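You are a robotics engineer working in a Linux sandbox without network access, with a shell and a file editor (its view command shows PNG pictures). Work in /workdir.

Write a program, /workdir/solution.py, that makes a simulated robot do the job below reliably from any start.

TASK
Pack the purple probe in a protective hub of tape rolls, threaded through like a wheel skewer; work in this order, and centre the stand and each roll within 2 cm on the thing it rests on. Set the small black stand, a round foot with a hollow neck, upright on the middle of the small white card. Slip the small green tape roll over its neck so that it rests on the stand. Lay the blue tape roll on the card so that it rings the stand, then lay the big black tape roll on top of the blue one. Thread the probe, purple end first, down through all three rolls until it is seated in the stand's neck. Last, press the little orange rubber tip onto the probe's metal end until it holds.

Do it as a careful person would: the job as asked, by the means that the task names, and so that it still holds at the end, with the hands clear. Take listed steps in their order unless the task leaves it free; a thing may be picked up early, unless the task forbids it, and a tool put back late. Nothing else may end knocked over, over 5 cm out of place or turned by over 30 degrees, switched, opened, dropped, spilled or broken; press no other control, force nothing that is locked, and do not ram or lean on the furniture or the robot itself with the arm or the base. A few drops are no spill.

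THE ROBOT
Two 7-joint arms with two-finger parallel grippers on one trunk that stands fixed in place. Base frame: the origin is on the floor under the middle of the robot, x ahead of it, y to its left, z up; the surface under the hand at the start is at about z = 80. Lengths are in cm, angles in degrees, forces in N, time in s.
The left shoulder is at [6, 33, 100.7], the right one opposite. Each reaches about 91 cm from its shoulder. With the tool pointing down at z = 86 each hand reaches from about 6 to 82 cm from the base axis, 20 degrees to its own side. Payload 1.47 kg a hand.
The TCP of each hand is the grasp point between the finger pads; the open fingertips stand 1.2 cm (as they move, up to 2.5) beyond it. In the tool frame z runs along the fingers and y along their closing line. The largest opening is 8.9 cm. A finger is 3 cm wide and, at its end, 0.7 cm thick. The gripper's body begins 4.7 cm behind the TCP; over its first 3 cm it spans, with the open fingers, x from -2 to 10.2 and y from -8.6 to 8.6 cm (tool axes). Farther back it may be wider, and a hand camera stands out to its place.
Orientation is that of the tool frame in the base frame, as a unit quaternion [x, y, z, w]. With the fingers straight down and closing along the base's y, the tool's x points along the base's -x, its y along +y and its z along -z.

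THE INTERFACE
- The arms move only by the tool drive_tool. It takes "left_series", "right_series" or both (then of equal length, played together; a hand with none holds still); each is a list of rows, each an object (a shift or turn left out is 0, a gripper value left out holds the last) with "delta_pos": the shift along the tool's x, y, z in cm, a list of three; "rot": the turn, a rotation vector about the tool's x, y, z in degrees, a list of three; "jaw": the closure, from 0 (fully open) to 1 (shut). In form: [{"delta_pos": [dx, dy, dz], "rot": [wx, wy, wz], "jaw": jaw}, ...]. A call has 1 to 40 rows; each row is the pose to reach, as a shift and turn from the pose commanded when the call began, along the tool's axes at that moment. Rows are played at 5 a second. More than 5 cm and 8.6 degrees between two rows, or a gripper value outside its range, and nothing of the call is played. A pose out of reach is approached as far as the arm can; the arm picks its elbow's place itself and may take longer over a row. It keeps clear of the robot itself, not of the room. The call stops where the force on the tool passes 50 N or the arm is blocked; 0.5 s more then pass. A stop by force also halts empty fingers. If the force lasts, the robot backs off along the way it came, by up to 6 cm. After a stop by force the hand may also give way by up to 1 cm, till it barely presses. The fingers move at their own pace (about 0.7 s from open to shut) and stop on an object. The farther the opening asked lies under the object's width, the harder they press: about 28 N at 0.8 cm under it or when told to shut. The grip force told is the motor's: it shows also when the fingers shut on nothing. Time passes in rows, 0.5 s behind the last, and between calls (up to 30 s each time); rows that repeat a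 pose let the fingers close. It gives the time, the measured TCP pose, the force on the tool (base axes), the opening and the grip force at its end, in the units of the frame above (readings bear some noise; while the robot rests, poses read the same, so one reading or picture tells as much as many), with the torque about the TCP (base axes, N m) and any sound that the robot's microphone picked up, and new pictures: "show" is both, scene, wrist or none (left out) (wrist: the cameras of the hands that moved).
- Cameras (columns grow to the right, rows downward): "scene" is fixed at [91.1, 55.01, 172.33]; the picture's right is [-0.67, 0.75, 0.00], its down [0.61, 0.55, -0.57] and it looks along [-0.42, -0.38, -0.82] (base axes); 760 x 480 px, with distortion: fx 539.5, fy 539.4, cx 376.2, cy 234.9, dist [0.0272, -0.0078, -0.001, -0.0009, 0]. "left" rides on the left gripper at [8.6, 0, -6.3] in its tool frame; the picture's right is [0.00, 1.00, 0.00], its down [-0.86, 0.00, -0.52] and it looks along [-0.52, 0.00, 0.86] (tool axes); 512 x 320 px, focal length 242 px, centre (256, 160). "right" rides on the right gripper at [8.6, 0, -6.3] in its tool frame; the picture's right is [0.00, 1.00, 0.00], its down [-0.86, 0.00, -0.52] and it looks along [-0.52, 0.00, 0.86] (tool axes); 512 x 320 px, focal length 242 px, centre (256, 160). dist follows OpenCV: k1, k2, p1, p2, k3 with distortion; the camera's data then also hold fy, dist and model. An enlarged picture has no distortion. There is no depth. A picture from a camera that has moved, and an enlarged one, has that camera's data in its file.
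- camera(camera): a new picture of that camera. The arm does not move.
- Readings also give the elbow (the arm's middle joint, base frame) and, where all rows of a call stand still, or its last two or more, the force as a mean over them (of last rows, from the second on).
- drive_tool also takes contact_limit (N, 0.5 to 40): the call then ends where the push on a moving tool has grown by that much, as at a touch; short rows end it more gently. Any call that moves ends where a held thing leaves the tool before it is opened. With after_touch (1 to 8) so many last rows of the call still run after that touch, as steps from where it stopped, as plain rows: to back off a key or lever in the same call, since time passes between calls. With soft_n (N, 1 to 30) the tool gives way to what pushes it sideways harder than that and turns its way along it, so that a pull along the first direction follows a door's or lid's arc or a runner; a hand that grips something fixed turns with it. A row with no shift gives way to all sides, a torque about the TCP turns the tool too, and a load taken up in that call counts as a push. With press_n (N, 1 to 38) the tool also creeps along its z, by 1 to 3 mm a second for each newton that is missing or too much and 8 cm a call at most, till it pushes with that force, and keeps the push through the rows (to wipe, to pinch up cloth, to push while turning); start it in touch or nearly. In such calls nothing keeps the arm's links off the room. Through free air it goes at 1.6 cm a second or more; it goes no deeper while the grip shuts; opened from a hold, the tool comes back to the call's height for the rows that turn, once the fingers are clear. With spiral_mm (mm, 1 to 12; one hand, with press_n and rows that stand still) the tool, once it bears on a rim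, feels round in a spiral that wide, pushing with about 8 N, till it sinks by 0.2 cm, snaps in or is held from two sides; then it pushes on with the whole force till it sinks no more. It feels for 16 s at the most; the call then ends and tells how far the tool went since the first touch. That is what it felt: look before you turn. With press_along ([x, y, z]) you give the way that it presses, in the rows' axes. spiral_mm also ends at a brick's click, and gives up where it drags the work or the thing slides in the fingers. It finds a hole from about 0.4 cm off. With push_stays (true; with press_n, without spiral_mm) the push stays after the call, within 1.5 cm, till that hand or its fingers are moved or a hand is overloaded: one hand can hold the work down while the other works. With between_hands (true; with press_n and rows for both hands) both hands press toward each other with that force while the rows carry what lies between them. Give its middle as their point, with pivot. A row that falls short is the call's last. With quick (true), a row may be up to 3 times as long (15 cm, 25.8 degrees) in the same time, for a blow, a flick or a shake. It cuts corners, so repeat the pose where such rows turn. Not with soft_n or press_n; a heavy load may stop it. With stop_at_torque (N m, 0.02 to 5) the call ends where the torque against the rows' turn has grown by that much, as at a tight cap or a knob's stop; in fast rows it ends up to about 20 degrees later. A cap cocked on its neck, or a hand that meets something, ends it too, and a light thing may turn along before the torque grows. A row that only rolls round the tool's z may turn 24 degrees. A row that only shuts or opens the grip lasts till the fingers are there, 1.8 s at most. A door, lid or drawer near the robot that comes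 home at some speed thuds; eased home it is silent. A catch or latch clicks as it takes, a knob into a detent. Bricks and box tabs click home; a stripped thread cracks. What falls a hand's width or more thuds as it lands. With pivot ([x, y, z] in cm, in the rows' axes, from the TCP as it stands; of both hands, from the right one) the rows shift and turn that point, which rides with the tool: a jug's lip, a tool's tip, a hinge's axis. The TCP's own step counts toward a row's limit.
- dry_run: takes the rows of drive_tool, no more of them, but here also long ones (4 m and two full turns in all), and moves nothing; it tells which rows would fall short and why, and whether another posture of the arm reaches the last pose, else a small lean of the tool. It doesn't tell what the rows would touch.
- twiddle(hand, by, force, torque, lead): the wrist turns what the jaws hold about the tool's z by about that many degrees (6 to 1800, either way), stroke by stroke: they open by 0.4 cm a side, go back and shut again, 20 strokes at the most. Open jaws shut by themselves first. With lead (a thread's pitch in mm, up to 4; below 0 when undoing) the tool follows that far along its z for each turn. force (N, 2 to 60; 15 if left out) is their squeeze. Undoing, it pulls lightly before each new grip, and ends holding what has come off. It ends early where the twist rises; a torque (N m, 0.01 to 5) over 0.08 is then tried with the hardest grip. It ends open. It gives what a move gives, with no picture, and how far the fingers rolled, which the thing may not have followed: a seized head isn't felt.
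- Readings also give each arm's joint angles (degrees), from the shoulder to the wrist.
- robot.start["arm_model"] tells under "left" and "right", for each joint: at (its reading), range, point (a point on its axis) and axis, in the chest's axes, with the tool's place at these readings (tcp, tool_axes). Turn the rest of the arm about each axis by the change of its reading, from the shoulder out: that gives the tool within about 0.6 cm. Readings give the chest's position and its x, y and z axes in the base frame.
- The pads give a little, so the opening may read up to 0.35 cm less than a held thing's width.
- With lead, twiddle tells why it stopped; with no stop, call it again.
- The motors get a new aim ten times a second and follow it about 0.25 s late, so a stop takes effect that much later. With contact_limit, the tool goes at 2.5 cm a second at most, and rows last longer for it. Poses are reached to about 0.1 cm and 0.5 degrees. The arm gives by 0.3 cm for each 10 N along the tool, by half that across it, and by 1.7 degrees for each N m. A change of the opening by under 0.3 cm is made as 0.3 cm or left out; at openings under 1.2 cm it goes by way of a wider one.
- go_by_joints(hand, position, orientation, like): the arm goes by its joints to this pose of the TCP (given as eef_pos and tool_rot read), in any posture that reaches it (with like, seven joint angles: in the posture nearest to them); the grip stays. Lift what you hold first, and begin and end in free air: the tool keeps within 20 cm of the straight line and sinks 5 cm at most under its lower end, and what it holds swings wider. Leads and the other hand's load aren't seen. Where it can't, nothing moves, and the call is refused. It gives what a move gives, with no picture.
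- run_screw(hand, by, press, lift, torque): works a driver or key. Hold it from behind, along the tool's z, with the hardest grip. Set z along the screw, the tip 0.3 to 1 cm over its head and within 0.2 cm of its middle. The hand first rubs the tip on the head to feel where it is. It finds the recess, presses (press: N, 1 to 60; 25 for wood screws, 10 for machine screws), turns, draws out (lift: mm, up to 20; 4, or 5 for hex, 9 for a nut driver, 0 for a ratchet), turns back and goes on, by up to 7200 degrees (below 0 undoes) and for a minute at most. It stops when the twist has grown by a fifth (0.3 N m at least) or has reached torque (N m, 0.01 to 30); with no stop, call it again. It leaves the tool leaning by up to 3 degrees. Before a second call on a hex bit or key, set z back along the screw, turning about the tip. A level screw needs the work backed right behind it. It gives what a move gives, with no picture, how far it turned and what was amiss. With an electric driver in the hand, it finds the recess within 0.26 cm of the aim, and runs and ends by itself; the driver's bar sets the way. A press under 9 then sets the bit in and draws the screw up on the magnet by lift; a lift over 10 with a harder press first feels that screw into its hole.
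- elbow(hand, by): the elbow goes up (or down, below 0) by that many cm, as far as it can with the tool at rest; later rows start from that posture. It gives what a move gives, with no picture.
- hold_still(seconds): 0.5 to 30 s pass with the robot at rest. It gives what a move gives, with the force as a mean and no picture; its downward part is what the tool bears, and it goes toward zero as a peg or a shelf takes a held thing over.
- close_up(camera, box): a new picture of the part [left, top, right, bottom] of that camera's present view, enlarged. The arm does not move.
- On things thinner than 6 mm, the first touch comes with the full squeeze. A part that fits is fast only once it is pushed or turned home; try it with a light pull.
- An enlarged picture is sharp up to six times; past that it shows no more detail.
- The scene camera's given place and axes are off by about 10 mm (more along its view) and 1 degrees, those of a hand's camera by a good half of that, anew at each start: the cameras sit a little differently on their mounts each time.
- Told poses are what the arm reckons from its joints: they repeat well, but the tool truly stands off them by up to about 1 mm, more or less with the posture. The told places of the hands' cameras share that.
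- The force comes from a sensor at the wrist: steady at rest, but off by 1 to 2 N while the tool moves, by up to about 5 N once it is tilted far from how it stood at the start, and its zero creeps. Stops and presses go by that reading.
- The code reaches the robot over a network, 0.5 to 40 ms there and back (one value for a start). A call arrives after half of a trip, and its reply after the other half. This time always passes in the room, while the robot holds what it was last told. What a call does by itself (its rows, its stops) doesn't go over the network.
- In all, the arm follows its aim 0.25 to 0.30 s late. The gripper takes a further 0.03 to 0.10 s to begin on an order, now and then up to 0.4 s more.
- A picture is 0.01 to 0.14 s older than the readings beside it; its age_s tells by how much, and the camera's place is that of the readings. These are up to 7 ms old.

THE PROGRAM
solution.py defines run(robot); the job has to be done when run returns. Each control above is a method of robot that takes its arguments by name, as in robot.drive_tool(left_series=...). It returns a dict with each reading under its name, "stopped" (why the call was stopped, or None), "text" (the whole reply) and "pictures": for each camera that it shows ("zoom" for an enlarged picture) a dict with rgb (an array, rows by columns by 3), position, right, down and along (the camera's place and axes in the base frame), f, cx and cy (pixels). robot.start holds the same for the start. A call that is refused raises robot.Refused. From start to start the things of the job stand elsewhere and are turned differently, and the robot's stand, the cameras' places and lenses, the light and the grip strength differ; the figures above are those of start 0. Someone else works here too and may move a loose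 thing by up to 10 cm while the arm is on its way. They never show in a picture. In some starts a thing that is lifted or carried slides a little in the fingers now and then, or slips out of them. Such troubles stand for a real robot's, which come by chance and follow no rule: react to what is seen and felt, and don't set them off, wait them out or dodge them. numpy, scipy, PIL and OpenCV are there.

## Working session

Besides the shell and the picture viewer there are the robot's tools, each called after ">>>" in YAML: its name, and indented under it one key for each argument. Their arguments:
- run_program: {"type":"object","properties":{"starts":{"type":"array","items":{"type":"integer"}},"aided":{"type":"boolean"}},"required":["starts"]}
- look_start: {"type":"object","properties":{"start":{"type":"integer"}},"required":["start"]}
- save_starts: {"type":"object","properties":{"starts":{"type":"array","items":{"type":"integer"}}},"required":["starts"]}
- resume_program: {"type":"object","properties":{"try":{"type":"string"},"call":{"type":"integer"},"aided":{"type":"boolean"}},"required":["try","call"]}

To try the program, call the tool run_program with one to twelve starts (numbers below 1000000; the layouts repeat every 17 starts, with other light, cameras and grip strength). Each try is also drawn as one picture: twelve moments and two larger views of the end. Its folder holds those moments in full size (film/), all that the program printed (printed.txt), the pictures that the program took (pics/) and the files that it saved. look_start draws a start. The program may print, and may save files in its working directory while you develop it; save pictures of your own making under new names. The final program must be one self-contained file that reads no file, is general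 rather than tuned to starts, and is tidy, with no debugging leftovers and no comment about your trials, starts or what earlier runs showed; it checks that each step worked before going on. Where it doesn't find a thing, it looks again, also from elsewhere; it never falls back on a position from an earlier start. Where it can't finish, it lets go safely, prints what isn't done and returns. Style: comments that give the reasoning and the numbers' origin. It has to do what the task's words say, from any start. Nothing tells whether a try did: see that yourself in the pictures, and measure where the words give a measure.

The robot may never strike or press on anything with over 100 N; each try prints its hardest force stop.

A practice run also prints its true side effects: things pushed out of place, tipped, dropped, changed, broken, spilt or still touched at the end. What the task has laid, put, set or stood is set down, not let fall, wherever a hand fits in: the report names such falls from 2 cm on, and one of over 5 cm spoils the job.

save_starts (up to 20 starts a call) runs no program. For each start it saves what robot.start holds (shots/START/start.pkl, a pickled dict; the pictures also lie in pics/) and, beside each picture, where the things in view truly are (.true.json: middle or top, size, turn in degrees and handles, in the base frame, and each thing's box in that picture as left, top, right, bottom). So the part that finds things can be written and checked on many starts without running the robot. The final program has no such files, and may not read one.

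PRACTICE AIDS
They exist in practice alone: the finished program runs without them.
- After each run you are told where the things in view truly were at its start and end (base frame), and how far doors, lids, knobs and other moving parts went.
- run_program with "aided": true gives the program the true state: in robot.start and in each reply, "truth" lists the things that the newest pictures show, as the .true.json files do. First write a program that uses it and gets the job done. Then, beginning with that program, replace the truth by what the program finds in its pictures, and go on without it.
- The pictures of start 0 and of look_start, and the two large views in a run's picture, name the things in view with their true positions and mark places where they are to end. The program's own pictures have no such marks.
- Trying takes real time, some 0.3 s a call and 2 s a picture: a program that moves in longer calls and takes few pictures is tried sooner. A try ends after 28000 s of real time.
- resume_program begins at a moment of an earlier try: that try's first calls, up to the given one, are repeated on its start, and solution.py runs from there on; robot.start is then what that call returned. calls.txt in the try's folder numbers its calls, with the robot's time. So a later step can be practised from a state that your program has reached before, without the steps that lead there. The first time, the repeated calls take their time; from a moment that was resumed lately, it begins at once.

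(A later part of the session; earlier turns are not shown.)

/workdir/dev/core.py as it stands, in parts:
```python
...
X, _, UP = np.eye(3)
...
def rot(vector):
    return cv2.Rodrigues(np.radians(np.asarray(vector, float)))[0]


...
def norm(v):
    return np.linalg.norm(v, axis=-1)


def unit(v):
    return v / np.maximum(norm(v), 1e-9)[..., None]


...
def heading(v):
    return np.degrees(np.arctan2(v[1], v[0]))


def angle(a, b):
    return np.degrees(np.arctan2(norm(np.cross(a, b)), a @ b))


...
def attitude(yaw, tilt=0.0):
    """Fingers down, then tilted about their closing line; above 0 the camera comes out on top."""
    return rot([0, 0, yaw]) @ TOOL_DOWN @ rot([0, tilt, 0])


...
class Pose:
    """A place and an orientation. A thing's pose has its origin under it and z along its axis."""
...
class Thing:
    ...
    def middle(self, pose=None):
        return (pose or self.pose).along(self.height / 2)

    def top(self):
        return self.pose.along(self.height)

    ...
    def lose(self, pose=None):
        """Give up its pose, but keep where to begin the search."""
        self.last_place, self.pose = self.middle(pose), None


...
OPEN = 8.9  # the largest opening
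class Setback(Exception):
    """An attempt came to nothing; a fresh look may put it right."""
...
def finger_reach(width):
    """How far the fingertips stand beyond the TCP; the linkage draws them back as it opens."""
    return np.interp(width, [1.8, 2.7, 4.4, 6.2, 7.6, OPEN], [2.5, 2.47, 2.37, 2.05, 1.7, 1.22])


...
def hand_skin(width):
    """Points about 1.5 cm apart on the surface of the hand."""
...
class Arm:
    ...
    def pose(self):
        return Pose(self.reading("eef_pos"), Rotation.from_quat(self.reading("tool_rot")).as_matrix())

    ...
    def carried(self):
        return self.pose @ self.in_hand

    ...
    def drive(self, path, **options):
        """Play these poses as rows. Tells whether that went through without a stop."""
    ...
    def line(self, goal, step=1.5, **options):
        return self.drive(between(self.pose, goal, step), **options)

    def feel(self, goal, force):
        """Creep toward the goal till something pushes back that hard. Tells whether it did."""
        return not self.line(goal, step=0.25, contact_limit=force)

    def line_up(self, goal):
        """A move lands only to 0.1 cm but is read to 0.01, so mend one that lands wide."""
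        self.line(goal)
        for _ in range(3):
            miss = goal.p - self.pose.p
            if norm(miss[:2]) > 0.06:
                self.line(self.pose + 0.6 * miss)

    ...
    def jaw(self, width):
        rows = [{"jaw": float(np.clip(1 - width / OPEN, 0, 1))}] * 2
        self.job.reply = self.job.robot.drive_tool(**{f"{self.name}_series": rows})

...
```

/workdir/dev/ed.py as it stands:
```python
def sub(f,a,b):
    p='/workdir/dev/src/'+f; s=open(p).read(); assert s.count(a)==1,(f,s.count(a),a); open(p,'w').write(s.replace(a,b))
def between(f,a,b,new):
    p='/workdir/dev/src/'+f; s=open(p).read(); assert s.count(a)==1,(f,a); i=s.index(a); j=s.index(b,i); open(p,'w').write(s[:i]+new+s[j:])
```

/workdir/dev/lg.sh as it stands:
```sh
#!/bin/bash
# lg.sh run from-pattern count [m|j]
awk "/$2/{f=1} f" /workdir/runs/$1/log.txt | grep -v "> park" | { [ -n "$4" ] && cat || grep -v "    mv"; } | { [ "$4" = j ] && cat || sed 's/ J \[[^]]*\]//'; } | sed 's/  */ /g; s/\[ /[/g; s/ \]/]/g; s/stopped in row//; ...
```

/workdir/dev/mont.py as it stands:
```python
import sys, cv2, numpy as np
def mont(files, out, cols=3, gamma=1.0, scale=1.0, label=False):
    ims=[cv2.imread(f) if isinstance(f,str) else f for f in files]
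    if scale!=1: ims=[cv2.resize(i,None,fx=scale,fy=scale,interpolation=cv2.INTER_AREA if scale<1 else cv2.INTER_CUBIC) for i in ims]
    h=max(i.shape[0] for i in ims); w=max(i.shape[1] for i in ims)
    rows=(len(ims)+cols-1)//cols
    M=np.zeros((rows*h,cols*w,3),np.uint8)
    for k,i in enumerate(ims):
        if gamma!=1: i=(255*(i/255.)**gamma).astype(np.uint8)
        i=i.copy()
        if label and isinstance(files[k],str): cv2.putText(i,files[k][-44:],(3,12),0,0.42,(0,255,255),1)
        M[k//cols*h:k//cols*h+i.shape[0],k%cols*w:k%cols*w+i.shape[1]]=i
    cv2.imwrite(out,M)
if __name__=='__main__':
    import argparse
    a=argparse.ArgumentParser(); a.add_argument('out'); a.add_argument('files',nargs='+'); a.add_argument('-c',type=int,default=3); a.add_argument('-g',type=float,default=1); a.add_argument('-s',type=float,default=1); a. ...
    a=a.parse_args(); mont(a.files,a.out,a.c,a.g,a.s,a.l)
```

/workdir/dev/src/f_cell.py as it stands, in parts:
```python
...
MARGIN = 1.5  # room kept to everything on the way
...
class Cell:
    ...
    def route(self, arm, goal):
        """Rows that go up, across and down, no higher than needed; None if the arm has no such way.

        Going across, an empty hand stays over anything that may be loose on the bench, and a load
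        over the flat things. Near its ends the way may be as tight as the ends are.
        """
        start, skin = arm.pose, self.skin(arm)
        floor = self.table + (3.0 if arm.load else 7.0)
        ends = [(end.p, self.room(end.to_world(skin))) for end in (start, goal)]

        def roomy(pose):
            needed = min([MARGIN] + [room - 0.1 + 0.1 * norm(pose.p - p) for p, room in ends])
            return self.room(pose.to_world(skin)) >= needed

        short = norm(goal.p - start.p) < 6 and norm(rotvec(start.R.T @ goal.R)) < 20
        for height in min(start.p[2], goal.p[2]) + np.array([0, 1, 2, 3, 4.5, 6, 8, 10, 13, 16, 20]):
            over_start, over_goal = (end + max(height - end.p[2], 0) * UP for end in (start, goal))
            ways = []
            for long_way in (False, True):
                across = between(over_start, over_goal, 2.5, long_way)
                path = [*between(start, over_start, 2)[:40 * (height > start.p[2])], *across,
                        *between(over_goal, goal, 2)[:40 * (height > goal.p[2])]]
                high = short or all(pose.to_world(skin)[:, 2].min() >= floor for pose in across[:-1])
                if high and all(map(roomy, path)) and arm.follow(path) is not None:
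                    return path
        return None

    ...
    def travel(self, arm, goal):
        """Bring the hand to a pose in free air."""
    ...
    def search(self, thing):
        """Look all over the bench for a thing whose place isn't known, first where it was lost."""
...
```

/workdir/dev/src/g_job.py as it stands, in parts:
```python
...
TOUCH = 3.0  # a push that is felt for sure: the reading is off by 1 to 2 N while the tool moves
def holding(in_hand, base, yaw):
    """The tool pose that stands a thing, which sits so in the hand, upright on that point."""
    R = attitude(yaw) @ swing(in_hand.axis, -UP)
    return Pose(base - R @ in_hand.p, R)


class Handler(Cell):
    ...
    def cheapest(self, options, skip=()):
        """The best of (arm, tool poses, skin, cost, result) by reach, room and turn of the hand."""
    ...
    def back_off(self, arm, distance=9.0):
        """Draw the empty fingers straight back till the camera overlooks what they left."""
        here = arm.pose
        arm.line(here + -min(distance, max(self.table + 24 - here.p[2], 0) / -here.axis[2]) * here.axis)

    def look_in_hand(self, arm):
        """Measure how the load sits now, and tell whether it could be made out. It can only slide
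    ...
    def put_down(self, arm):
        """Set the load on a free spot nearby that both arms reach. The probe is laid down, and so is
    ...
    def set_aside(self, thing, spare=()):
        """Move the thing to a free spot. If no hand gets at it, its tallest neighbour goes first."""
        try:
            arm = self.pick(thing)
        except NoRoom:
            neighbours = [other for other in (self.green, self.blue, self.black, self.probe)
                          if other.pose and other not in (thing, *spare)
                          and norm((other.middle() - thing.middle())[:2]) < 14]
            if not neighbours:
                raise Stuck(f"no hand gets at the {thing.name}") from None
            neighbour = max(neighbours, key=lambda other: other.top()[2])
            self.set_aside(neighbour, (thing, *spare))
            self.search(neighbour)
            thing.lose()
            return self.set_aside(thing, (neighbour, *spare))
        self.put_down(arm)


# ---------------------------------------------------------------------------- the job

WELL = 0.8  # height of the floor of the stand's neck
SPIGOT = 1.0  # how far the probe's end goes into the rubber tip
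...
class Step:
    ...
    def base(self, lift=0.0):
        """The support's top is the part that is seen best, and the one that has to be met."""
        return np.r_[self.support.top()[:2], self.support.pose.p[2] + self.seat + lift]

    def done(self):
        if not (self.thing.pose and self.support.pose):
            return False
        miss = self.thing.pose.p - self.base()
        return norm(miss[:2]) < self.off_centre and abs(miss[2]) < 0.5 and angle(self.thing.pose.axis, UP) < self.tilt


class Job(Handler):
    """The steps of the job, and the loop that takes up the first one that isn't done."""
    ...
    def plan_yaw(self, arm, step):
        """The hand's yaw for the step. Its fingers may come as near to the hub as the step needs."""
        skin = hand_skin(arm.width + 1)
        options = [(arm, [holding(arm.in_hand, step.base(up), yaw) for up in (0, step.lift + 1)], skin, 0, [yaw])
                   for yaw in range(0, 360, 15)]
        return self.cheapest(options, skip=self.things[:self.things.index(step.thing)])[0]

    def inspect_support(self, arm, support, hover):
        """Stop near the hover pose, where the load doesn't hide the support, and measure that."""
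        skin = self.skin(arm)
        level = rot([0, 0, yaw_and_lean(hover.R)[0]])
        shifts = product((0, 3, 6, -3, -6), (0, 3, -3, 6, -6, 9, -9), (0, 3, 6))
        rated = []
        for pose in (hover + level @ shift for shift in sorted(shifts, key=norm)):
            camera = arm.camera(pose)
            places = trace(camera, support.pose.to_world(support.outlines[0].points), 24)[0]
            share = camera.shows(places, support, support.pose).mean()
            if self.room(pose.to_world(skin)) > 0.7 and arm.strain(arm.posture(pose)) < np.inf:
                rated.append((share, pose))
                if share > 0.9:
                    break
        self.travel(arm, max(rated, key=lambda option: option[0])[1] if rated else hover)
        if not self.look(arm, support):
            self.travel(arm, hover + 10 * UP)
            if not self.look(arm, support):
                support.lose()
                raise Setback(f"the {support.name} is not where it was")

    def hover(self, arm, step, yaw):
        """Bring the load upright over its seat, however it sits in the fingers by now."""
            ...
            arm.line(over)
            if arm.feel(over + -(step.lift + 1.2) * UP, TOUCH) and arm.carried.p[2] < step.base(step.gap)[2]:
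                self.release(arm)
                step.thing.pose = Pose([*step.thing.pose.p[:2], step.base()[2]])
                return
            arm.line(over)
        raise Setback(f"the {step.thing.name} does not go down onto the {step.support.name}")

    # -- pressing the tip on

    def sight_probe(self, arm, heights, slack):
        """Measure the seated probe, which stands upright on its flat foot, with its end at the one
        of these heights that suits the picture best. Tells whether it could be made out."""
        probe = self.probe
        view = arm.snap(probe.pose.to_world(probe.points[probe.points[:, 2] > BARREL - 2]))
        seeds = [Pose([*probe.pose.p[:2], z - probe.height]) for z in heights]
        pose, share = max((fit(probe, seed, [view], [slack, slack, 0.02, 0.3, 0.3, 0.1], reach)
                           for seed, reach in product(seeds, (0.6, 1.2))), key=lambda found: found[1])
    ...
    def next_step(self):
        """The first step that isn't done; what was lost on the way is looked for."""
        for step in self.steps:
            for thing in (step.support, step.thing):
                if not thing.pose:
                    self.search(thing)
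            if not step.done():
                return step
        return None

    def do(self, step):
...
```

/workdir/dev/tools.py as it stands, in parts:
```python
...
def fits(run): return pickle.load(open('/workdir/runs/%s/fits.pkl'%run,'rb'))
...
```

```bash
cd /workdir/dev; python3 - <<'EOF'
from ed import *
# nudge, bigger margins for makeshift grips, re-finding a hub that has moved
sub('g_job.py','''    # -- pressing the tip on
''','''    def nudge(self, step):
        """Push a roll that has caught on the stand's foot to the middle, with the fingers' edge."""
        thing, skin = step.thing, hand_skin(0)
        miss = (thing.middle() - step.base()) * [1, 1, 0]
        fingertips = step.base(0.5 + finger_reach(0)) + (thing.radius + 1.5) * unit(miss)
        options = []
        for arm, turn in product(self.arms, (0, 180)):
            end = Pose(fingertips, attitude(heading(miss) + turn))
            start = end + miss + unit(miss)
            options.append((arm, [start, start + 8 * UP, end], skin, 0, (arm, start, end)))
        arm, start, end = self.cheapest(options, skip=[thing])
        self.travel(arm, start + 8 * UP)
        arm.jaw(0)
        if not arm.feel(start, TOUCH):
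            arm.feel(end, 5)
        arm.line(start)
        self.back_off(arm)
        arm.jaw(OPEN)
        thing.lose()

    # -- pressing the tip on
''')
sub('g_job.py','''        except NoRoom:
            return self.set_aside(step.thing)
''','''        except NoRoom:
            if step.thing is self.blue and norm((self.blue.middle() - step.base())[:2]) < 1.5:
                return self.nudge(step)
            return self.set_aside(step.thing)
''')
sub('g_job.py','''            return self.set_aside(thing, (neighbour, *spare))
        self.put_down(arm)
''','''            return self.set_aside(thing, (neighbour, *spare))
        # A thing that is held far from its middle may droop, so it first goes well clear.
        arm.line(arm.pose + np.clip(self.table + 12 - thing.middle(arm.carried)[2], 0, 2 * thing.middle(arm.carried)[2] - 2 * self.table) * UP)
        self.put_down(arm)
''')
sub('f_cell.py','''            needed = min([MARGIN] + [room''','''            needed = min([margin] + [room''')
sub('f_cell.py','''        floor = self.table + (3.0 if arm.load else 7.0)
''','''        floor = self.table + (3.0 if arm.load else 7.0)
        margin = MARGIN + (2.5 if arm.load and arm.grip.makeshift else 0)
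''')
sub('g_job.py','''                support.lose()
                raise''','''                for thing in self.things[:self.things.index(arm.load)]:
                    thing.lose()
                raise''')
sub('g_job.py','''        """The first step that isn't done; what was lost on the way is looked for."""
        for step in self.steps:
            for thing in (step.support, step.thing):
                if not thing.pose:
                    self.search(thing)
            if not step.done():
                return step
        return None
''','''        """The first step that isn't done. What was lost is looked for, from the outside of the hub
        inward, since the outer parts hide the inner ones."""
        for thing in self.things[::-1]:
            if not thing.pose:
                self.search(thing)
        return next((step for step in self.steps if not step.done()), None)
''')
EOF
python3 - <<'EOF'
import sys; sys.path.insert(0,'/workdir/dev')
from ed import *
sub('g_job.py','''        # A thing that is held far from its middle may droop, so it first goes well clear.
        arm.line(arm.pose + np.clip(self.table + 12 - thing.middle(arm.carried)[2], 0, 2 * thing.middle(arm.carried)[2] - 2 * self.table) * UP)
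''','''        # The probe may droop when it is held by an end, so it first goes well over the hub.
        if thing is self.probe and arm.pose.p[2] > self.table + 6:
            arm.line(arm.pose + 9 * UP)
''')
EOF
cat > x_twist.py <<'EOF'

def start_tip(self, arm, step):
    probe, yaw = self.probe, self.plan_yaw(arm, step)
    self.hover(arm, step, yaw)
    self.sight_probe(arm, [self.table + self.card.height + WELL + probe.height], 0.7)
    k=int(self.robot.start['left_eef_pos'][0]*100)
    for i in range(10):
        arm.line_up(holding(arm.in_hand, probe.top() + 0.5 * UP, yaw))
        touched = not arm.line(arm.pose + -3.5 * UP, step=0.15, contact_limit=11)
        self.look_in_hand(arm)
        if touched and arm.carried.p[2] < probe.top()[2] - SPIGOT / 2:
            print('go',i,'in at once'); return
        if (i+k)%2: 
            arm.line(arm.pose + -2.5 * UP, step=0.15, contact_limit=15); v='harder'
        else:
            here=arm.pose; c=arm.carried.p
            path=[Pose(c-d*UP,rot([0,0,a]))@(here+-c) for d,a in zip(np.r_[0.1,0.2,np.linspace(0.25,2.0,26)],np.r_[0,0,np.abs((np.arange(26)*7+21)%56-28)-7])]
            arm.drive(path,contact_limit=12); v='twist'
        self.look_in_hand(arm)
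        ok=arm.carried.p[2] < probe.top()[2] - SPIGOT / 2
        print('go',i,v,'IN' if ok else 'no','%.2f'%(probe.top()[2]-arm.carried.p[2]),'tilt %.1f'%angle(arm.carried.axis,UP))
        if ok: return
        self.sight_probe(arm, [arm.carried.p[2] if touched else probe.top()[2]], 0.3)
        arm.line(arm.pose + (probe.top()[2] + 0.5 - arm.carried.p[2]) * UP)
    raise Setback("the rubber tip does not go onto the probe")
Job.start_tip=start_tip
EOF
python3 build.py hook.py x_twist.py
```

```text
(no output)
```

>>> run_program:
  starts: [2,10,11,13,14,16]
  aided: true

```text
start 2: the program ran to its end; ended at 357 s after 209 calls; force stops 0; side effects: none; picture: runs/021_start2/film.png
truly, at the start (base frame, cm): probe stand middle [72.5, 26.4, 82.8], turned 88.0 degrees; test log card middle [44.8, 9.5, 80.0], turned -179.0 degrees; insulating tape middle [62.5, 11.2, 80.9], turned -23.0 degrees; masking tape middle [49.4, 27.8, 81.2], turned 111.0 degrees; duct tape middle [45.7, -44.0, 82.4], turned -84.0 degrees; touch probe middle [45.6, -10.0, 80.8], turned -90.0 degrees; probe stand well top [72.6, 26.4, 80.9], turned 88.0 degrees; plus jog button middle [69.2, 37.3, 85.6], slid to -0.0 (shut 0.0, open 0.4); minus jog button middle [69.2, 41.3, 85.6], slid to -0.0 (shut 0.0, open 0.4); sweep button middle [69.2, 45.7, 85.6], slid to -0.0 (shut 0.0, open 0.4); stop knob middle [74.3, 34.9, 87.9], slid to 0.0 (shut 0.0, open 0.8); rubber tip middle [63.0, -2.0, 81.1], turned -90.0 degrees; home button middle [69.2, 49.7, 85.6], slid to -0.0 (shut 0.0, open 0.4); go button middle [69.2, 53.7, 85.6], slid to -0.0 (shut 0.0, open 0.4); speed dial middle [73.9, 47.3, 86.1], turned to 40.0 degrees (shut -40.0, open 40.0); log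 button middle [68.7, -23.5, 85.2], slid to -0.0 (shut 0.0, open 0.4)
truly, at the end (base frame, cm): probe stand middle [44.8, 9.4, 82.8], turned 87.0 degrees; test log card middle [44.8, 9.5, 80.0], turned -179.0 degrees; insulating tape middle [44.9, 9.2, 82.3], turned -28.0 degrees; masking tape middle [44.7, 9.7, 81.3], turned 117.0 degrees; duct tape middle [44.8, 9.5, 85.0], turned -79.0 degrees; touch probe middle [44.9, 9.6, 87.3], turned -123.0 degrees; probe stand well top [44.8, 9.4, 80.9], turned 87.0 degrees; rubber tip middle [44.9, 9.6, 93.8], turned -79.0 degrees
truly, parts that move: plus jog button slides from 0 (shut) to 4 (open) mm: -0 at the start, -0 to -0 on the way, -0 at the end; minus jog button slides from 0 (shut) to 4 (open) mm: -0 at the start, -0 to -0 on the way, -0 at the end; sweep button slides from 0 (shut) to 4 (open) mm: -0 at the start, -0 to -0 on the way, -0 at the end; stop knob slides from 0 (shut) to 8 (open) mm: 0 at the start, 0 to 0 on the way, 0 at the end; home button slides from 0 (shut) to 4 (open) mm: -0 at the start, -0 to -0 on the way, -0 at the end; go button slides from 0 (shut) to 4 (open) mm: -0 at the start, -0 to -0 on the way, -0 at the end; speed dial turns from -40 (shut) to 40 (open) degrees: 40 at the start, 40 to 40 on the way, 40 at the end; log button slides from 0 (shut) to 4 (open) mm: -0 at the start, -0 to -0 on the way, -0 at the end
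set the stand on the card: done
the green roll slipped out of the fingers; trying again
slip the green roll over its neck: done
the blue roll slipped out of the fingers; trying again
lay the blue roll round the stand: done
lay the black roll on the blue one: done
seat the probe in the neck: done
go 0 harder no 0.22 tilt 2.5
go 1 twist IN 0.87 tilt 1.4
press the rubber tip onto the probe: done
All steps are done.

start 10: the program ran to its end; ended at 299 s after 164 calls; force stops 0; side effects: none; picture: runs/021_start10/film.png
truly, at the start (base frame, cm): probe stand middle [69.1, -4.1, 82.7], turned -85.0 degrees; test log card middle [50.0, 6.7, 80.0], turned 163.0 degrees; insulating tape middle [61.0, 24.1, 80.9], turned 174.0 degrees; masking tape middle [60.4, 39.8, 81.2], turned -41.0 degrees; duct tape middle [45.3, -28.6, 82.4], turned 91.0 degrees; touch probe middle [45.6, -10.0, 80.8], turned -90.0 degrees; probe stand well top [69.1, -4.1, 80.8], turned -85.0 degrees; log button middle [68.7, -23.5, 85.2], slid to -0.0 (shut 0.0, open 0.4); meter switch middle [71.3, -16.7, 85.7], turned to 60.0 degrees (shut 0.0, open 60.0); rubber tip middle [63.0, -2.0, 81.1], turned -90.0 degrees; tare button middle [72.5, -21.3, 85.2], slid to -0.0 (shut 0.0, open 0.4); unit dial middle [71.3, -30.3, 85.7], turned to -40.0 degrees (shut -40.0, open 40.0); clear button middle [72.5, -25.7, 85.2], slid to -0.0 (shut 0.0, open 0.4); 20 g test weight middle [69.0, -41.3, 81.9], turned -90.0 degrees; 50 g test weight middle [69.0, -44.1, 82.2], turned -90.0 degrees
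truly, at the end (base frame, cm): probe stand middle [50.2, 6.6, 82.8], turned -89.0 degrees; test log card middle [50.1, 6.7, 80.0], turned 163.0 degrees; insulating tape middle [50.4, 6.7, 82.3], turned 176.0 degrees; masking tape middle [50.0, 6.8, 81.3], turned -44.0 degrees; duct tape middle [50.0, 6.9, 85.0], turned 87.0 degrees; touch probe middle [50.2, 6.5, 87.3], turned -45.0 degrees; probe stand well top [50.2, 6.6, 80.9], turned -89.0 degrees
truly, parts that move: log button slides from 0 (shut) to 4 (open) mm: -0 at the start, -0 to -0 on the way, -0 at the end; meter switch turns from 0 (shut) to 60 (open) degrees: 60 at the start, 60 to 60 on the way, 60 at the end; tare button slides from 0 (shut) to 4 (open) mm: -0 at the start, -0 to -0 on the way, -0 at the end; unit dial turns from -40 (shut) to 40 (open) degrees: -40 at the start, -40 to -40 on the way, -40 at the end; clear button slides from 0 (shut) to 4 (open) mm: -0 at the start, -0 to -0 on the way, -0 at the end; turntable turns from 0 (shut) to 90 (open) degrees: 90 at the start, 90 to 90 on the way, 90 at the end; force plate slides from 0 (shut) to 0 (open) mm: -0 at the start, -0 to -0 on the way, -0 at the end; plus jog button slides from 0 (shut) to 4 (open) mm: -0 at the start, -0 to -0 on the way, -0 at the end
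set the stand on the card: done
slip the green roll over its neck: done
lay the blue roll round the stand: done
lay the black roll on the blue one: done
seat the probe in the neck: done
go 0 in at once
press the rubber tip onto the probe: done
All steps are done.

start 11: the program ran to its end; ended at 352 s after 197 calls; force stops 0; side effects: none; picture: runs/021_start11/film.png
truly, at the start (base frame, cm): probe stand middle [65.4, 11.2, 82.7], turned 25.0 degrees; test log card middle [49.3, 12.9, 80.0], turned 113.0 degrees; insulating tape middle [51.7, 27.4, 80.9], turned 19.0 degrees; masking tape middle [54.6, 41.7, 81.2], turned -151.0 degrees; duct tape middle [43.0, -26.0, 82.4], turned -174.0 degrees; touch probe middle [45.6, -15.0, 80.8], turned -90.0 degrees; probe stand well top [65.4, 11.2, 80.8], turned 25.0 degrees; rubber tip middle [63.0, -7.0, 81.1], turned -90.0 degrees; meter switch middle [71.3, -21.7, 85.7], turned to 60.0 degrees (shut 0.0, open 60.0); log button middle [68.7, -28.5, 85.2], slid to -0.0 (shut 0.0, open 0.4); plus jog button middle [69.2, 32.3, 85.6], slid to -0.0 (shut 0.0, open 0.4); tare button middle [72.5, -26.3, 85.2], slid to -0.0 (shut 0.0, open 0.4); minus jog button middle [69.2, 36.3, 85.6], slid to -0.0 (shut 0.0, open 0.4); clear button middle [72.5, -30.7, 85.2], slid to -0.0 (shut 0.0, open 0.4); sweep button middle [69.2, 40.7, 85.6], slid to -0.0 (shut 0.0, open 0.4); stop knob middle [74.3, 29.9, 87.9], slid to 0.0 (shut 0.0, open 0.8)
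truly, at the end (base frame, cm): probe stand middle [49.3, 12.9, 82.8], turned 22.0 degrees; test log card middle [49.3, 12.9, 80.0], turned 113.0 degrees; insulating tape middle [49.6, 13.0, 82.3], turned 20.0 degrees; masking tape middle [49.1, 12.9, 81.3], turned -152.0 degrees; duct tape middle [49.6, 13.3, 85.0], turned -169.0 degrees; touch probe middle [49.3, 12.8, 87.3], turned -56.0 degrees; probe stand well top [49.3, 12.9, 80.9], turned 22.0 degrees; rubber tip middle [49.3, 12.8, 93.8], turned -66.0 degrees
truly, parts that move: meter switch turns from 0 (shut) to 60 (open) degrees: 60 at the start, 60 to 60 on the way, 60 at the end; log button slides from 0 (shut) to 4 (open) mm: -0 at the start, -0 to -0 on the way, -0 at the end; plus jog button slides from 0 (shut) to 4 (open) mm: -0 at the start, -0 to -0 on the way, -0 at the end; tare button slides from 0 (shut) to 4 (open) mm: -0 at the start, -0 to -0 on the way, -0 at the end; minus jog button slides from 0 (shut) to 4 (open) mm: -0 at the start, -0 to -0 on the way, -0 at the end; clear button slides from 0 (shut) to 4 (open) mm: -0 at the start, -0 to -0 on the way, -0 at the end; sweep button slides from 0 (shut) to 4 (open) mm: -0 at the start, -0 to -0 on the way, -0 at the end; stop knob slides from 0 (shut) to 8 (open) mm: 0 at the start, 0 to 0 on the way, 0 at the end
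set the stand on the card: done
slip the green roll over its neck: done
lay the blue roll round the stand: done
lay the black roll on the blue one: done
seat the probe in the neck: done
the rubber tip slipped out of the fingers; trying again
go 0 in at once
press the rubber tip onto the probe: done
All steps are done.

start 13: the program ran to its end; ended at 90 s after 60 calls; force stops 0; side effects: none; picture: runs/021_start13/film.png
truly, at the start (base frame, cm): probe stand middle [71.5, -0.3, 82.7], turned 135.0 degrees; test log card middle [53.0, -4.8, 80.0], turned 51.0 degrees; insulating tape middle [57.2, 11.3, 80.9], turned -84.0 degrees; masking tape middle [57.5, 42.7, 81.2], turned 77.0 degrees; duct tape middle [56.7, -39.1, 82.4], turned -18.0 degrees; touch probe middle [45.6, -20.0, 80.8], turned -90.0 degrees; probe stand well top [71.5, -0.3, 80.8], turned 135.0 degrees; rubber tip middle [63.0, -12.0, 81.1], turned -90.0 degrees; plus jog button middle [69.2, 27.3, 85.6], slid to -0.0 (shut 0.0, open 0.4); minus jog button middle [69.2, 31.3, 85.6], slid to -0.0 (shut 0.0, open 0.4); meter switch middle [71.3, -26.7, 85.7], turned to 60.0 degrees (shut 0.0, open 60.0); stop knob middle [74.3, 24.9, 87.9], slid to 0.0 (shut 0.0, open 0.8); log button middle [68.7, -33.5, 85.2], slid to -0.0 (shut 0.0, open 0.4); sweep button middle [69.2, 35.7, 85.6], slid to -0.0 (shut 0.0, open 0.4); tare button middle [72.5, -31.3, 85.2], slid to -0.0 (shut 0.0, open 0.4); home button middle [69.2, 39.7, 85.6], slid to -0.0 (shut 0.0, open 0.4)
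truly, at the end (base frame, cm): probe stand middle [71.5, -0.3, 82.7], turned 135.0 degrees; test log card middle [53.0, -4.8, 80.0], turned 51.0 degrees; insulating tape middle [57.2, 11.3, 80.9], turned -84.0 degrees; masking tape middle [57.5, 42.7, 81.2], turned 77.0 degrees; duct tape middle [56.7, -39.1, 82.4], turned -18.0 degrees; touch probe middle [45.6, -20.0, 80.8], turned -90.0 degrees; probe stand well top [71.5, -0.3, 80.8], turned 135.0 degrees
truly, parts that move: plus jog button slides from 0 (shut) to 4 (open) mm: -0 at the start, -0 to -0 on the way, -0 at the end; minus jog button slides from 0 (shut) to 4 (open) mm: -0 at the start, -0 to -0 on the way, -0 at the end; meter switch turns from 0 (shut) to 60 (open) degrees: 60 at the start, 60 to 60 on the way, 60 at the end; stop knob slides from 0 (shut) to 8 (open) mm: 0 at the start, 0 to 0 on the way, 0 at the end; log button slides from 0 (shut) to 4 (open) mm: -0 at the start, -0 to -0 on the way, -0 at the end; sweep button slides from 0 (shut) to 4 (open) mm: -0 at the start, -0 to -0 on the way, -0 at the end; tare button slides from 0 (shut) to 4 (open) mm: -0 at the start, -0 to -0 on the way, -0 at the end; home button slides from 0 (shut) to 4 (open) mm: -0 at the start, -0 to -0 on the way, -0 at the end
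Stopped: the left camera could not be calibrated.
Not done: set the stand on the card; slip the green roll over its neck; lay the blue roll round the stand; lay the black roll on the blue one; seat the probe in the neck; press the rubber tip onto the probe.

start 14: the program ran to its end; ended at 280 s after 163 calls; force stops 0; side effects: none; picture: runs/021_start14/film.png
truly, at the start (base frame, cm): probe stand middle [70.4, 4.5, 82.7], turned -111.0 degrees; test log card middle [47.1, 4.8, 80.0], turned 170.0 degrees; insulating tape middle [57.9, 17.4, 80.9], turned -24.0 degrees; masking tape middle [54.3, 32.1, 81.2], turned -44.0 degrees; duct tape middle [52.1, -36.7, 82.4], turned 45.0 degrees; touch probe middle [45.6, -15.0, 80.8], turned -90.0 degrees; probe stand well top [70.4, 4.5, 80.8], turned -111.0 degrees; rubber tip middle [63.0, -7.0, 81.1], turned -90.0 degrees; log button middle [68.7, -28.5, 85.2], slid to -0.0 (shut 0.0, open 0.4); meter switch middle [71.3, -21.7, 85.7], turned to 60.0 degrees (shut 0.0, open 60.0)
truly, at the end (base frame, cm): probe stand middle [47.1, 4.9, 82.8], turned -114.0 degrees; test log card middle [47.1, 4.8, 80.0], turned 170.0 degrees; insulating tape middle [47.0, 4.9, 82.3], turned -30.0 degrees; masking tape middle [46.9, 5.0, 81.3], turned -41.0 degrees; duct tape middle [47.2, 4.9, 85.0], turned 45.0 degrees; touch probe middle [47.1, 4.8, 87.3], turned -63.0 degrees
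truly, parts that move: log button slides from 0 (shut) to 4 (open) mm: -0 at the start, -0 to -0 on the way, -0 at the end; meter switch turns from 0 (shut) to 60 (open) degrees: 60 at the start, 60 to 60 on the way, 60 at the end; plus jog button slides from 0 (shut) to 4 (open) mm: -0 at the start, -0 to -0 on the way, -0 at the end; stop knob slides from 0 (shut) to 8 (open) mm: 0 at the start, 0 to 0 on the way, 0 at the end; turntable turns from 0 (shut) to 90 (open) degrees: 90 at the start, 90 to 90 on the way, 90 at the end; force plate slides from 0 (shut) to 0 (open) mm: -0 at the start, -0 to -0 on the way, -0 at the end; minus jog button slides from 0 (shut) to 4 (open) mm: -0 at the start, -0 to -0 on the way, -0 at the end; sweep button slides from 0 (shut) to 4 (open) mm: -0 at the start, -0 to -0 on the way, -0 at the end
set the stand on the card: done
slip the green roll over its neck: done
lay the blue roll round the stand: done
lay the black roll on the blue one: done
seat the probe in the neck: done
go 0 in at once
press the rubber tip onto the probe: done
All steps are done.

start 16: the program ran to its end; ended at 295 s after 162 calls; force stops 0; side effects: none; picture: runs/021_start16/film.png
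truly, at the start (base frame, cm): probe stand middle [75.1, 5.5, 82.7], turned -130.0 degrees; test log card middle [54.2, 17.6, 80.0], turned -113.0 degrees; insulating tape middle [64.6, 42.5, 80.9], turned 93.0 degrees; masking tape middle [68.7, 19.9, 81.2], turned 75.0 degrees; duct tape middle [53.0, -44.6, 82.4], turned 162.0 degrees; touch probe middle [50.6, -10.0, 80.8], turned -90.0 degrees; probe stand well top [75.1, 5.5, 80.8], turned -130.0 degrees; rubber tip middle [68.0, -2.0, 81.1], turned -90.0 degrees; log button middle [73.7, -23.5, 85.2], slid to -0.0 (shut 0.0, open 0.4); meter switch middle [76.3, -16.7, 85.7], turned to 60.0 degrees (shut 0.0, open 60.0); tare button middle [77.5, -21.3, 85.2], slid to -0.0 (shut 0.0, open 0.4); clear button middle [77.5, -25.7, 85.2], slid to -0.0 (shut 0.0, open 0.4); unit dial middle [76.3, -30.3, 85.7], turned to -40.0 degrees (shut -40.0, open 40.0); plus jog button middle [74.2, 37.3, 85.6], slid to -0.0 (shut 0.0, open 0.4); minus jog button middle [74.2, 41.3, 85.6], slid to -0.0 (shut 0.0, open 0.4); stop knob middle [79.3, 34.9, 87.9], slid to 0.0 (shut 0.0, open 0.8)
truly, at the end (base frame, cm): probe stand middle [54.3, 17.6, 82.8], turned -124.0 degrees; test log card middle [54.2, 17.6, 80.0], turned -113.0 degrees; insulating tape middle [54.6, 17.7, 82.3], turned 42.0 degrees; masking tape middle [54.1, 17.5, 81.3], turned 78.0 degrees; duct tape middle [54.2, 17.5, 85.0], turned 169.0 degrees; touch probe middle [54.2, 17.7, 87.3], turned -151.0 degrees; probe stand well top [54.3, 17.6, 80.9], turned -124.0 degrees; rubber tip middle [54.2, 17.7, 93.8], turned -38.0 degrees
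truly, parts that move: log button slides from 0 (shut) to 4 (open) mm: -0 at the start, -0 to -0 on the way, -0 at the end; meter switch turns from 0 (shut) to 60 (open) degrees: 60 at the start, 60 to 60 on the way, 60 at the end; tare button slides from 0 (shut) to 4 (open) mm: -0 at the start, -0 to -0 on the way, -0 at the end; clear button slides from 0 (shut) to 4 (open) mm: -0 at the start, -0 to -0 on the way, -0 at the end; unit dial turns from -40 (shut) to 40 (open) degrees: -40 at the start, -40 to -40 on the way, -40 at the end; plus jog button slides from 0 (shut) to 4 (open) mm: -0 at the start, -0 to -0 on the way, -0 at the end; minus jog button slides from 0 (shut) to 4 (open) mm: -0 at the start, -0 to -0 on the way, -0 at the end; stop knob slides from 0 (shut) to 8 (open) mm: 0 at the start, 0 to 0 on the way, 0 at the end
set the stand on the card: done
slip the green roll over its neck: done
lay the blue roll round the stand: done
lay the black roll on the blue one: done
seat the probe in the neck: done
go 0 in at once
press the rubber tip onto the probe: done
All steps are done.
```

```bash
cd /workdir/dev; ./lg.sh 021_start13 "calibrate" 60 j | cut -c1-130 | tail -42;  python3 - <<'EOF'
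from tools import *
r='021_start13'
F=fits(r)
print([(f['n'],round(f['q'],2)) for f in F if f['who']=='card_edges'])
EOF
```

```text
c2 > calibrate left
c3 mv l 0 [57.98 57.44 105.99] w 8.9 F [0. -0.3 0.7] J [-15 0 -10 112 2 42 -103] 
c4 mv l 3 [62.88 57.36 104.06] w 8.9 F [0. 0.2 0.8] J [-15 9 -9 104 2 41 -102] 
c6 mv l 6 [66.47 65.81 93.22] w 8.9 F [-0.5 0.3 -0.2] J [-36 35 0 81 36 54 -138] 
c8 mv l 4 [69.22 60.36 90.01] w 8.9 F [-0.2 0.9 1.1] J [-11 31 -15 97 15 27 -110] 
c10 mv l 18 [69.32 59.82 89.92] w 8.9 F [0.1 -0.3 1.] J [5 35 -33 96 33 31 -21] 
c12 mv l 18 [69.28 60.19 90.01] w 8.9 F [-0.3 -0.2 1.1] J [17 42 -51 94 52 38 68] 
c14 mv l 4 [71.63 53.86 93.13] w 8.9 F [0.4 -0.2 1.8] J [34 58 -68 81 30 53 102] 
c16 mv l 9 [54.95 53.85 106.03] w 8.9 F [0.4 -0.5 1.6] J [71 40 -103 113 20 53 94] 
c17 mv l 0 [58.01 57.3 105.97] w 8.9 F [-0.2 0. 0.7] J [-10 -1 -15 112 1 42 97] 
c18 mv l 3 [62.97 57.42 104.08] w 8.9 F [-0.2 0.1 0.9] J [-10 9 -14 104 4 42 98] 
c19 > search card
c20 mv l 19 [59.9 50.01 108.02] w 8.9 F [0.1 -0.2 0.3] J [-12 -4 -8 115 15 41 -29] 
c22 v11 confirm card q 0.44 [70.63 59.43 80.05] tilt 0.0 ERR [17.63 64.23 0.05] ttilt 0
c22 v11 confirm card q 0.88 [70.59 59.1 80.48] tilt 7.9 ERR [17.59 63.9 0.48] ttilt 0
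c23 mv l 13 [62.71 55.94 104.05] w 8.9 F [0. 0. 1.2] J [-16 11 -7 98 2 52 -101] 
c25 mv l 6 [64.98 63.57 92.98] w 8.9 F [-0.4 0.4 -0.4] J [-35 34 0 80 31 61 -132] 
c27 mv l 4 [67.33 57.77 90.04] w 8.9 F [0.2 -0.6 0.7] J [-12 28 -11 97 9 36 -105] 
c29 mv l 15 [67.31 57.75 90.04] w 8.9 F [0. -0.2 0.6] J [3 31 -30 97 24 38 -15] 
c31 mv l 15 [67.26 57.79 90.01] w 8.9 F [0. 0. 0.7] J [17 38 -48 95 40 43 76] 
c33 mv l 4 [69.7 52.05 93.07] w 8.9 F [0.4 -0.3 1.2] J [32 52 -62 81 20 58 104] 
c35 mv l 6 [62.85 55.86 103.91] w 8.9 F [0.1 -0.1 0.7] J [32 22 -63 96 26 56 84] 
c36 > search card
c37 mv l 19 [59.92 50.08 108.12] w 8.9 F [-0.1 0.1 0.7] J [35 -8 -53 115 6 40 -22] 
c39 v20 confirm card q 0.49 [70.68 59.43 80.05] tilt 0.0 ERR [17.68 64.23 0.05] ttilt 0
c39 v20 confirm card q 0.88 [70.57 59.09 80.52] tilt 8.0 ERR [17.57 63.89 0.52] ttilt 0
c40 mv l 13 [62.74 55.93 104.05] w 8.9 F [-0.3 -0.1 0.9] J [22 17 -51 96 18 54 -112] 
c42 mv l 6 [64.97 63.52 92.99] w 8.9 F [-0.5 0.5 -0.1] J [-12 39 -35 79 53 70 -142] 
c44 mv l 4 [67.31 57.82 90.02] w 8.9 F [0.3 -0.1 0.5] J [15 36 -45 96 38 42 -123] 
c46 mv l 15 [67.31 57.83 90.] w 8.9 F [0.1 0.3 1.] J [25 46 -61 94 54 50 -30] 
c48 mv l 9 [54.99 57.76 105.96] w 8.9 F [0. 0.1 0.8] J [58 26 -99 108 35 60 -28] 
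c49 mv l 0 [58. 57.76 105.97] w 8.9 F [0.1 0. 0.8] J [-23 4 -3 104 2 53 95] 
c50 mv l 8 [67.32 57.85 90.03] w 8.9 F [-0.1 0. 0.5] J [-22 28 0 97 0 36 100] 
c52 mv l 4 [69.69 52.07 93.09] w 8.9 F [0.5 -0.5 1.6] J [1 35 -13 81 -23 59 128] 
c54 mv l 6 [62.71 55.86 103.88] w 8.9 F [0. 0.1 0.5] J [-15 11 -8 98 2 52 98] 
c55 > search card
c56 mv l 19 [59.9 50.02 108.15] w 8.9 F [-0.4 0.3 0.5] J [-17 -4 -4 114 15 41 -29] 
c58 v29 confirm card q 0.49 [70.67 59.41 80.05] tilt 0.0 ERR [17.67 64.21 0.05] ttilt 0
c58 v29 confirm card q 0.90 [70.56 59.07 80.52] tilt 8.2 ERR [17.56 63.87 0.52] ttilt 0
c58 < calibrate RAISED Stuck('the left camera could not be calibrated')
c59 mv l 0 [30. 48.01 108.] w 8.9 F [-0.1 0.1 0.] J [-31 -38 -1 132 -1 87 -101] 
c60 mv r 0 [30. -47.98 108.04] w 8.9 F [0. 0. 0.5] J [-31 -38 -1 132 0 86 -101] 
[(3, 0.4), (3, 0.4), (3, 0.9), (3, 0.9), (4, 0.0), (4, 0.56), (4, 0.76), (4, 0.76), (5, 0.89), (5, 0.88), (6, 0.88), (6, 0.87), (7, 0.95), (7, 0.95), (8, 0.81), (8, 0.87), (9, 0.96), (9, 0.96), (12, 0.99), (12, 0.99), (13, 0.76), (13, 0.82), (14, 0.83), (14, 0.85), (15, 0.88), (15, 0.88), (16, 0.96), (16, 0.96), (17, 0.74), (17, 0.79), (18, 0.99), (18, 0.97), (21, 1.0), (21, 1.0), (22, 0.76), (22, 0.83), (23, 0.83), (23, 0.88), (24, 0.88), (24, 0.88), (25, 0.96), (25, 0.96), (26, 0.75), (26, 0.79), (27, 0.99), (27, 0.99)]
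```

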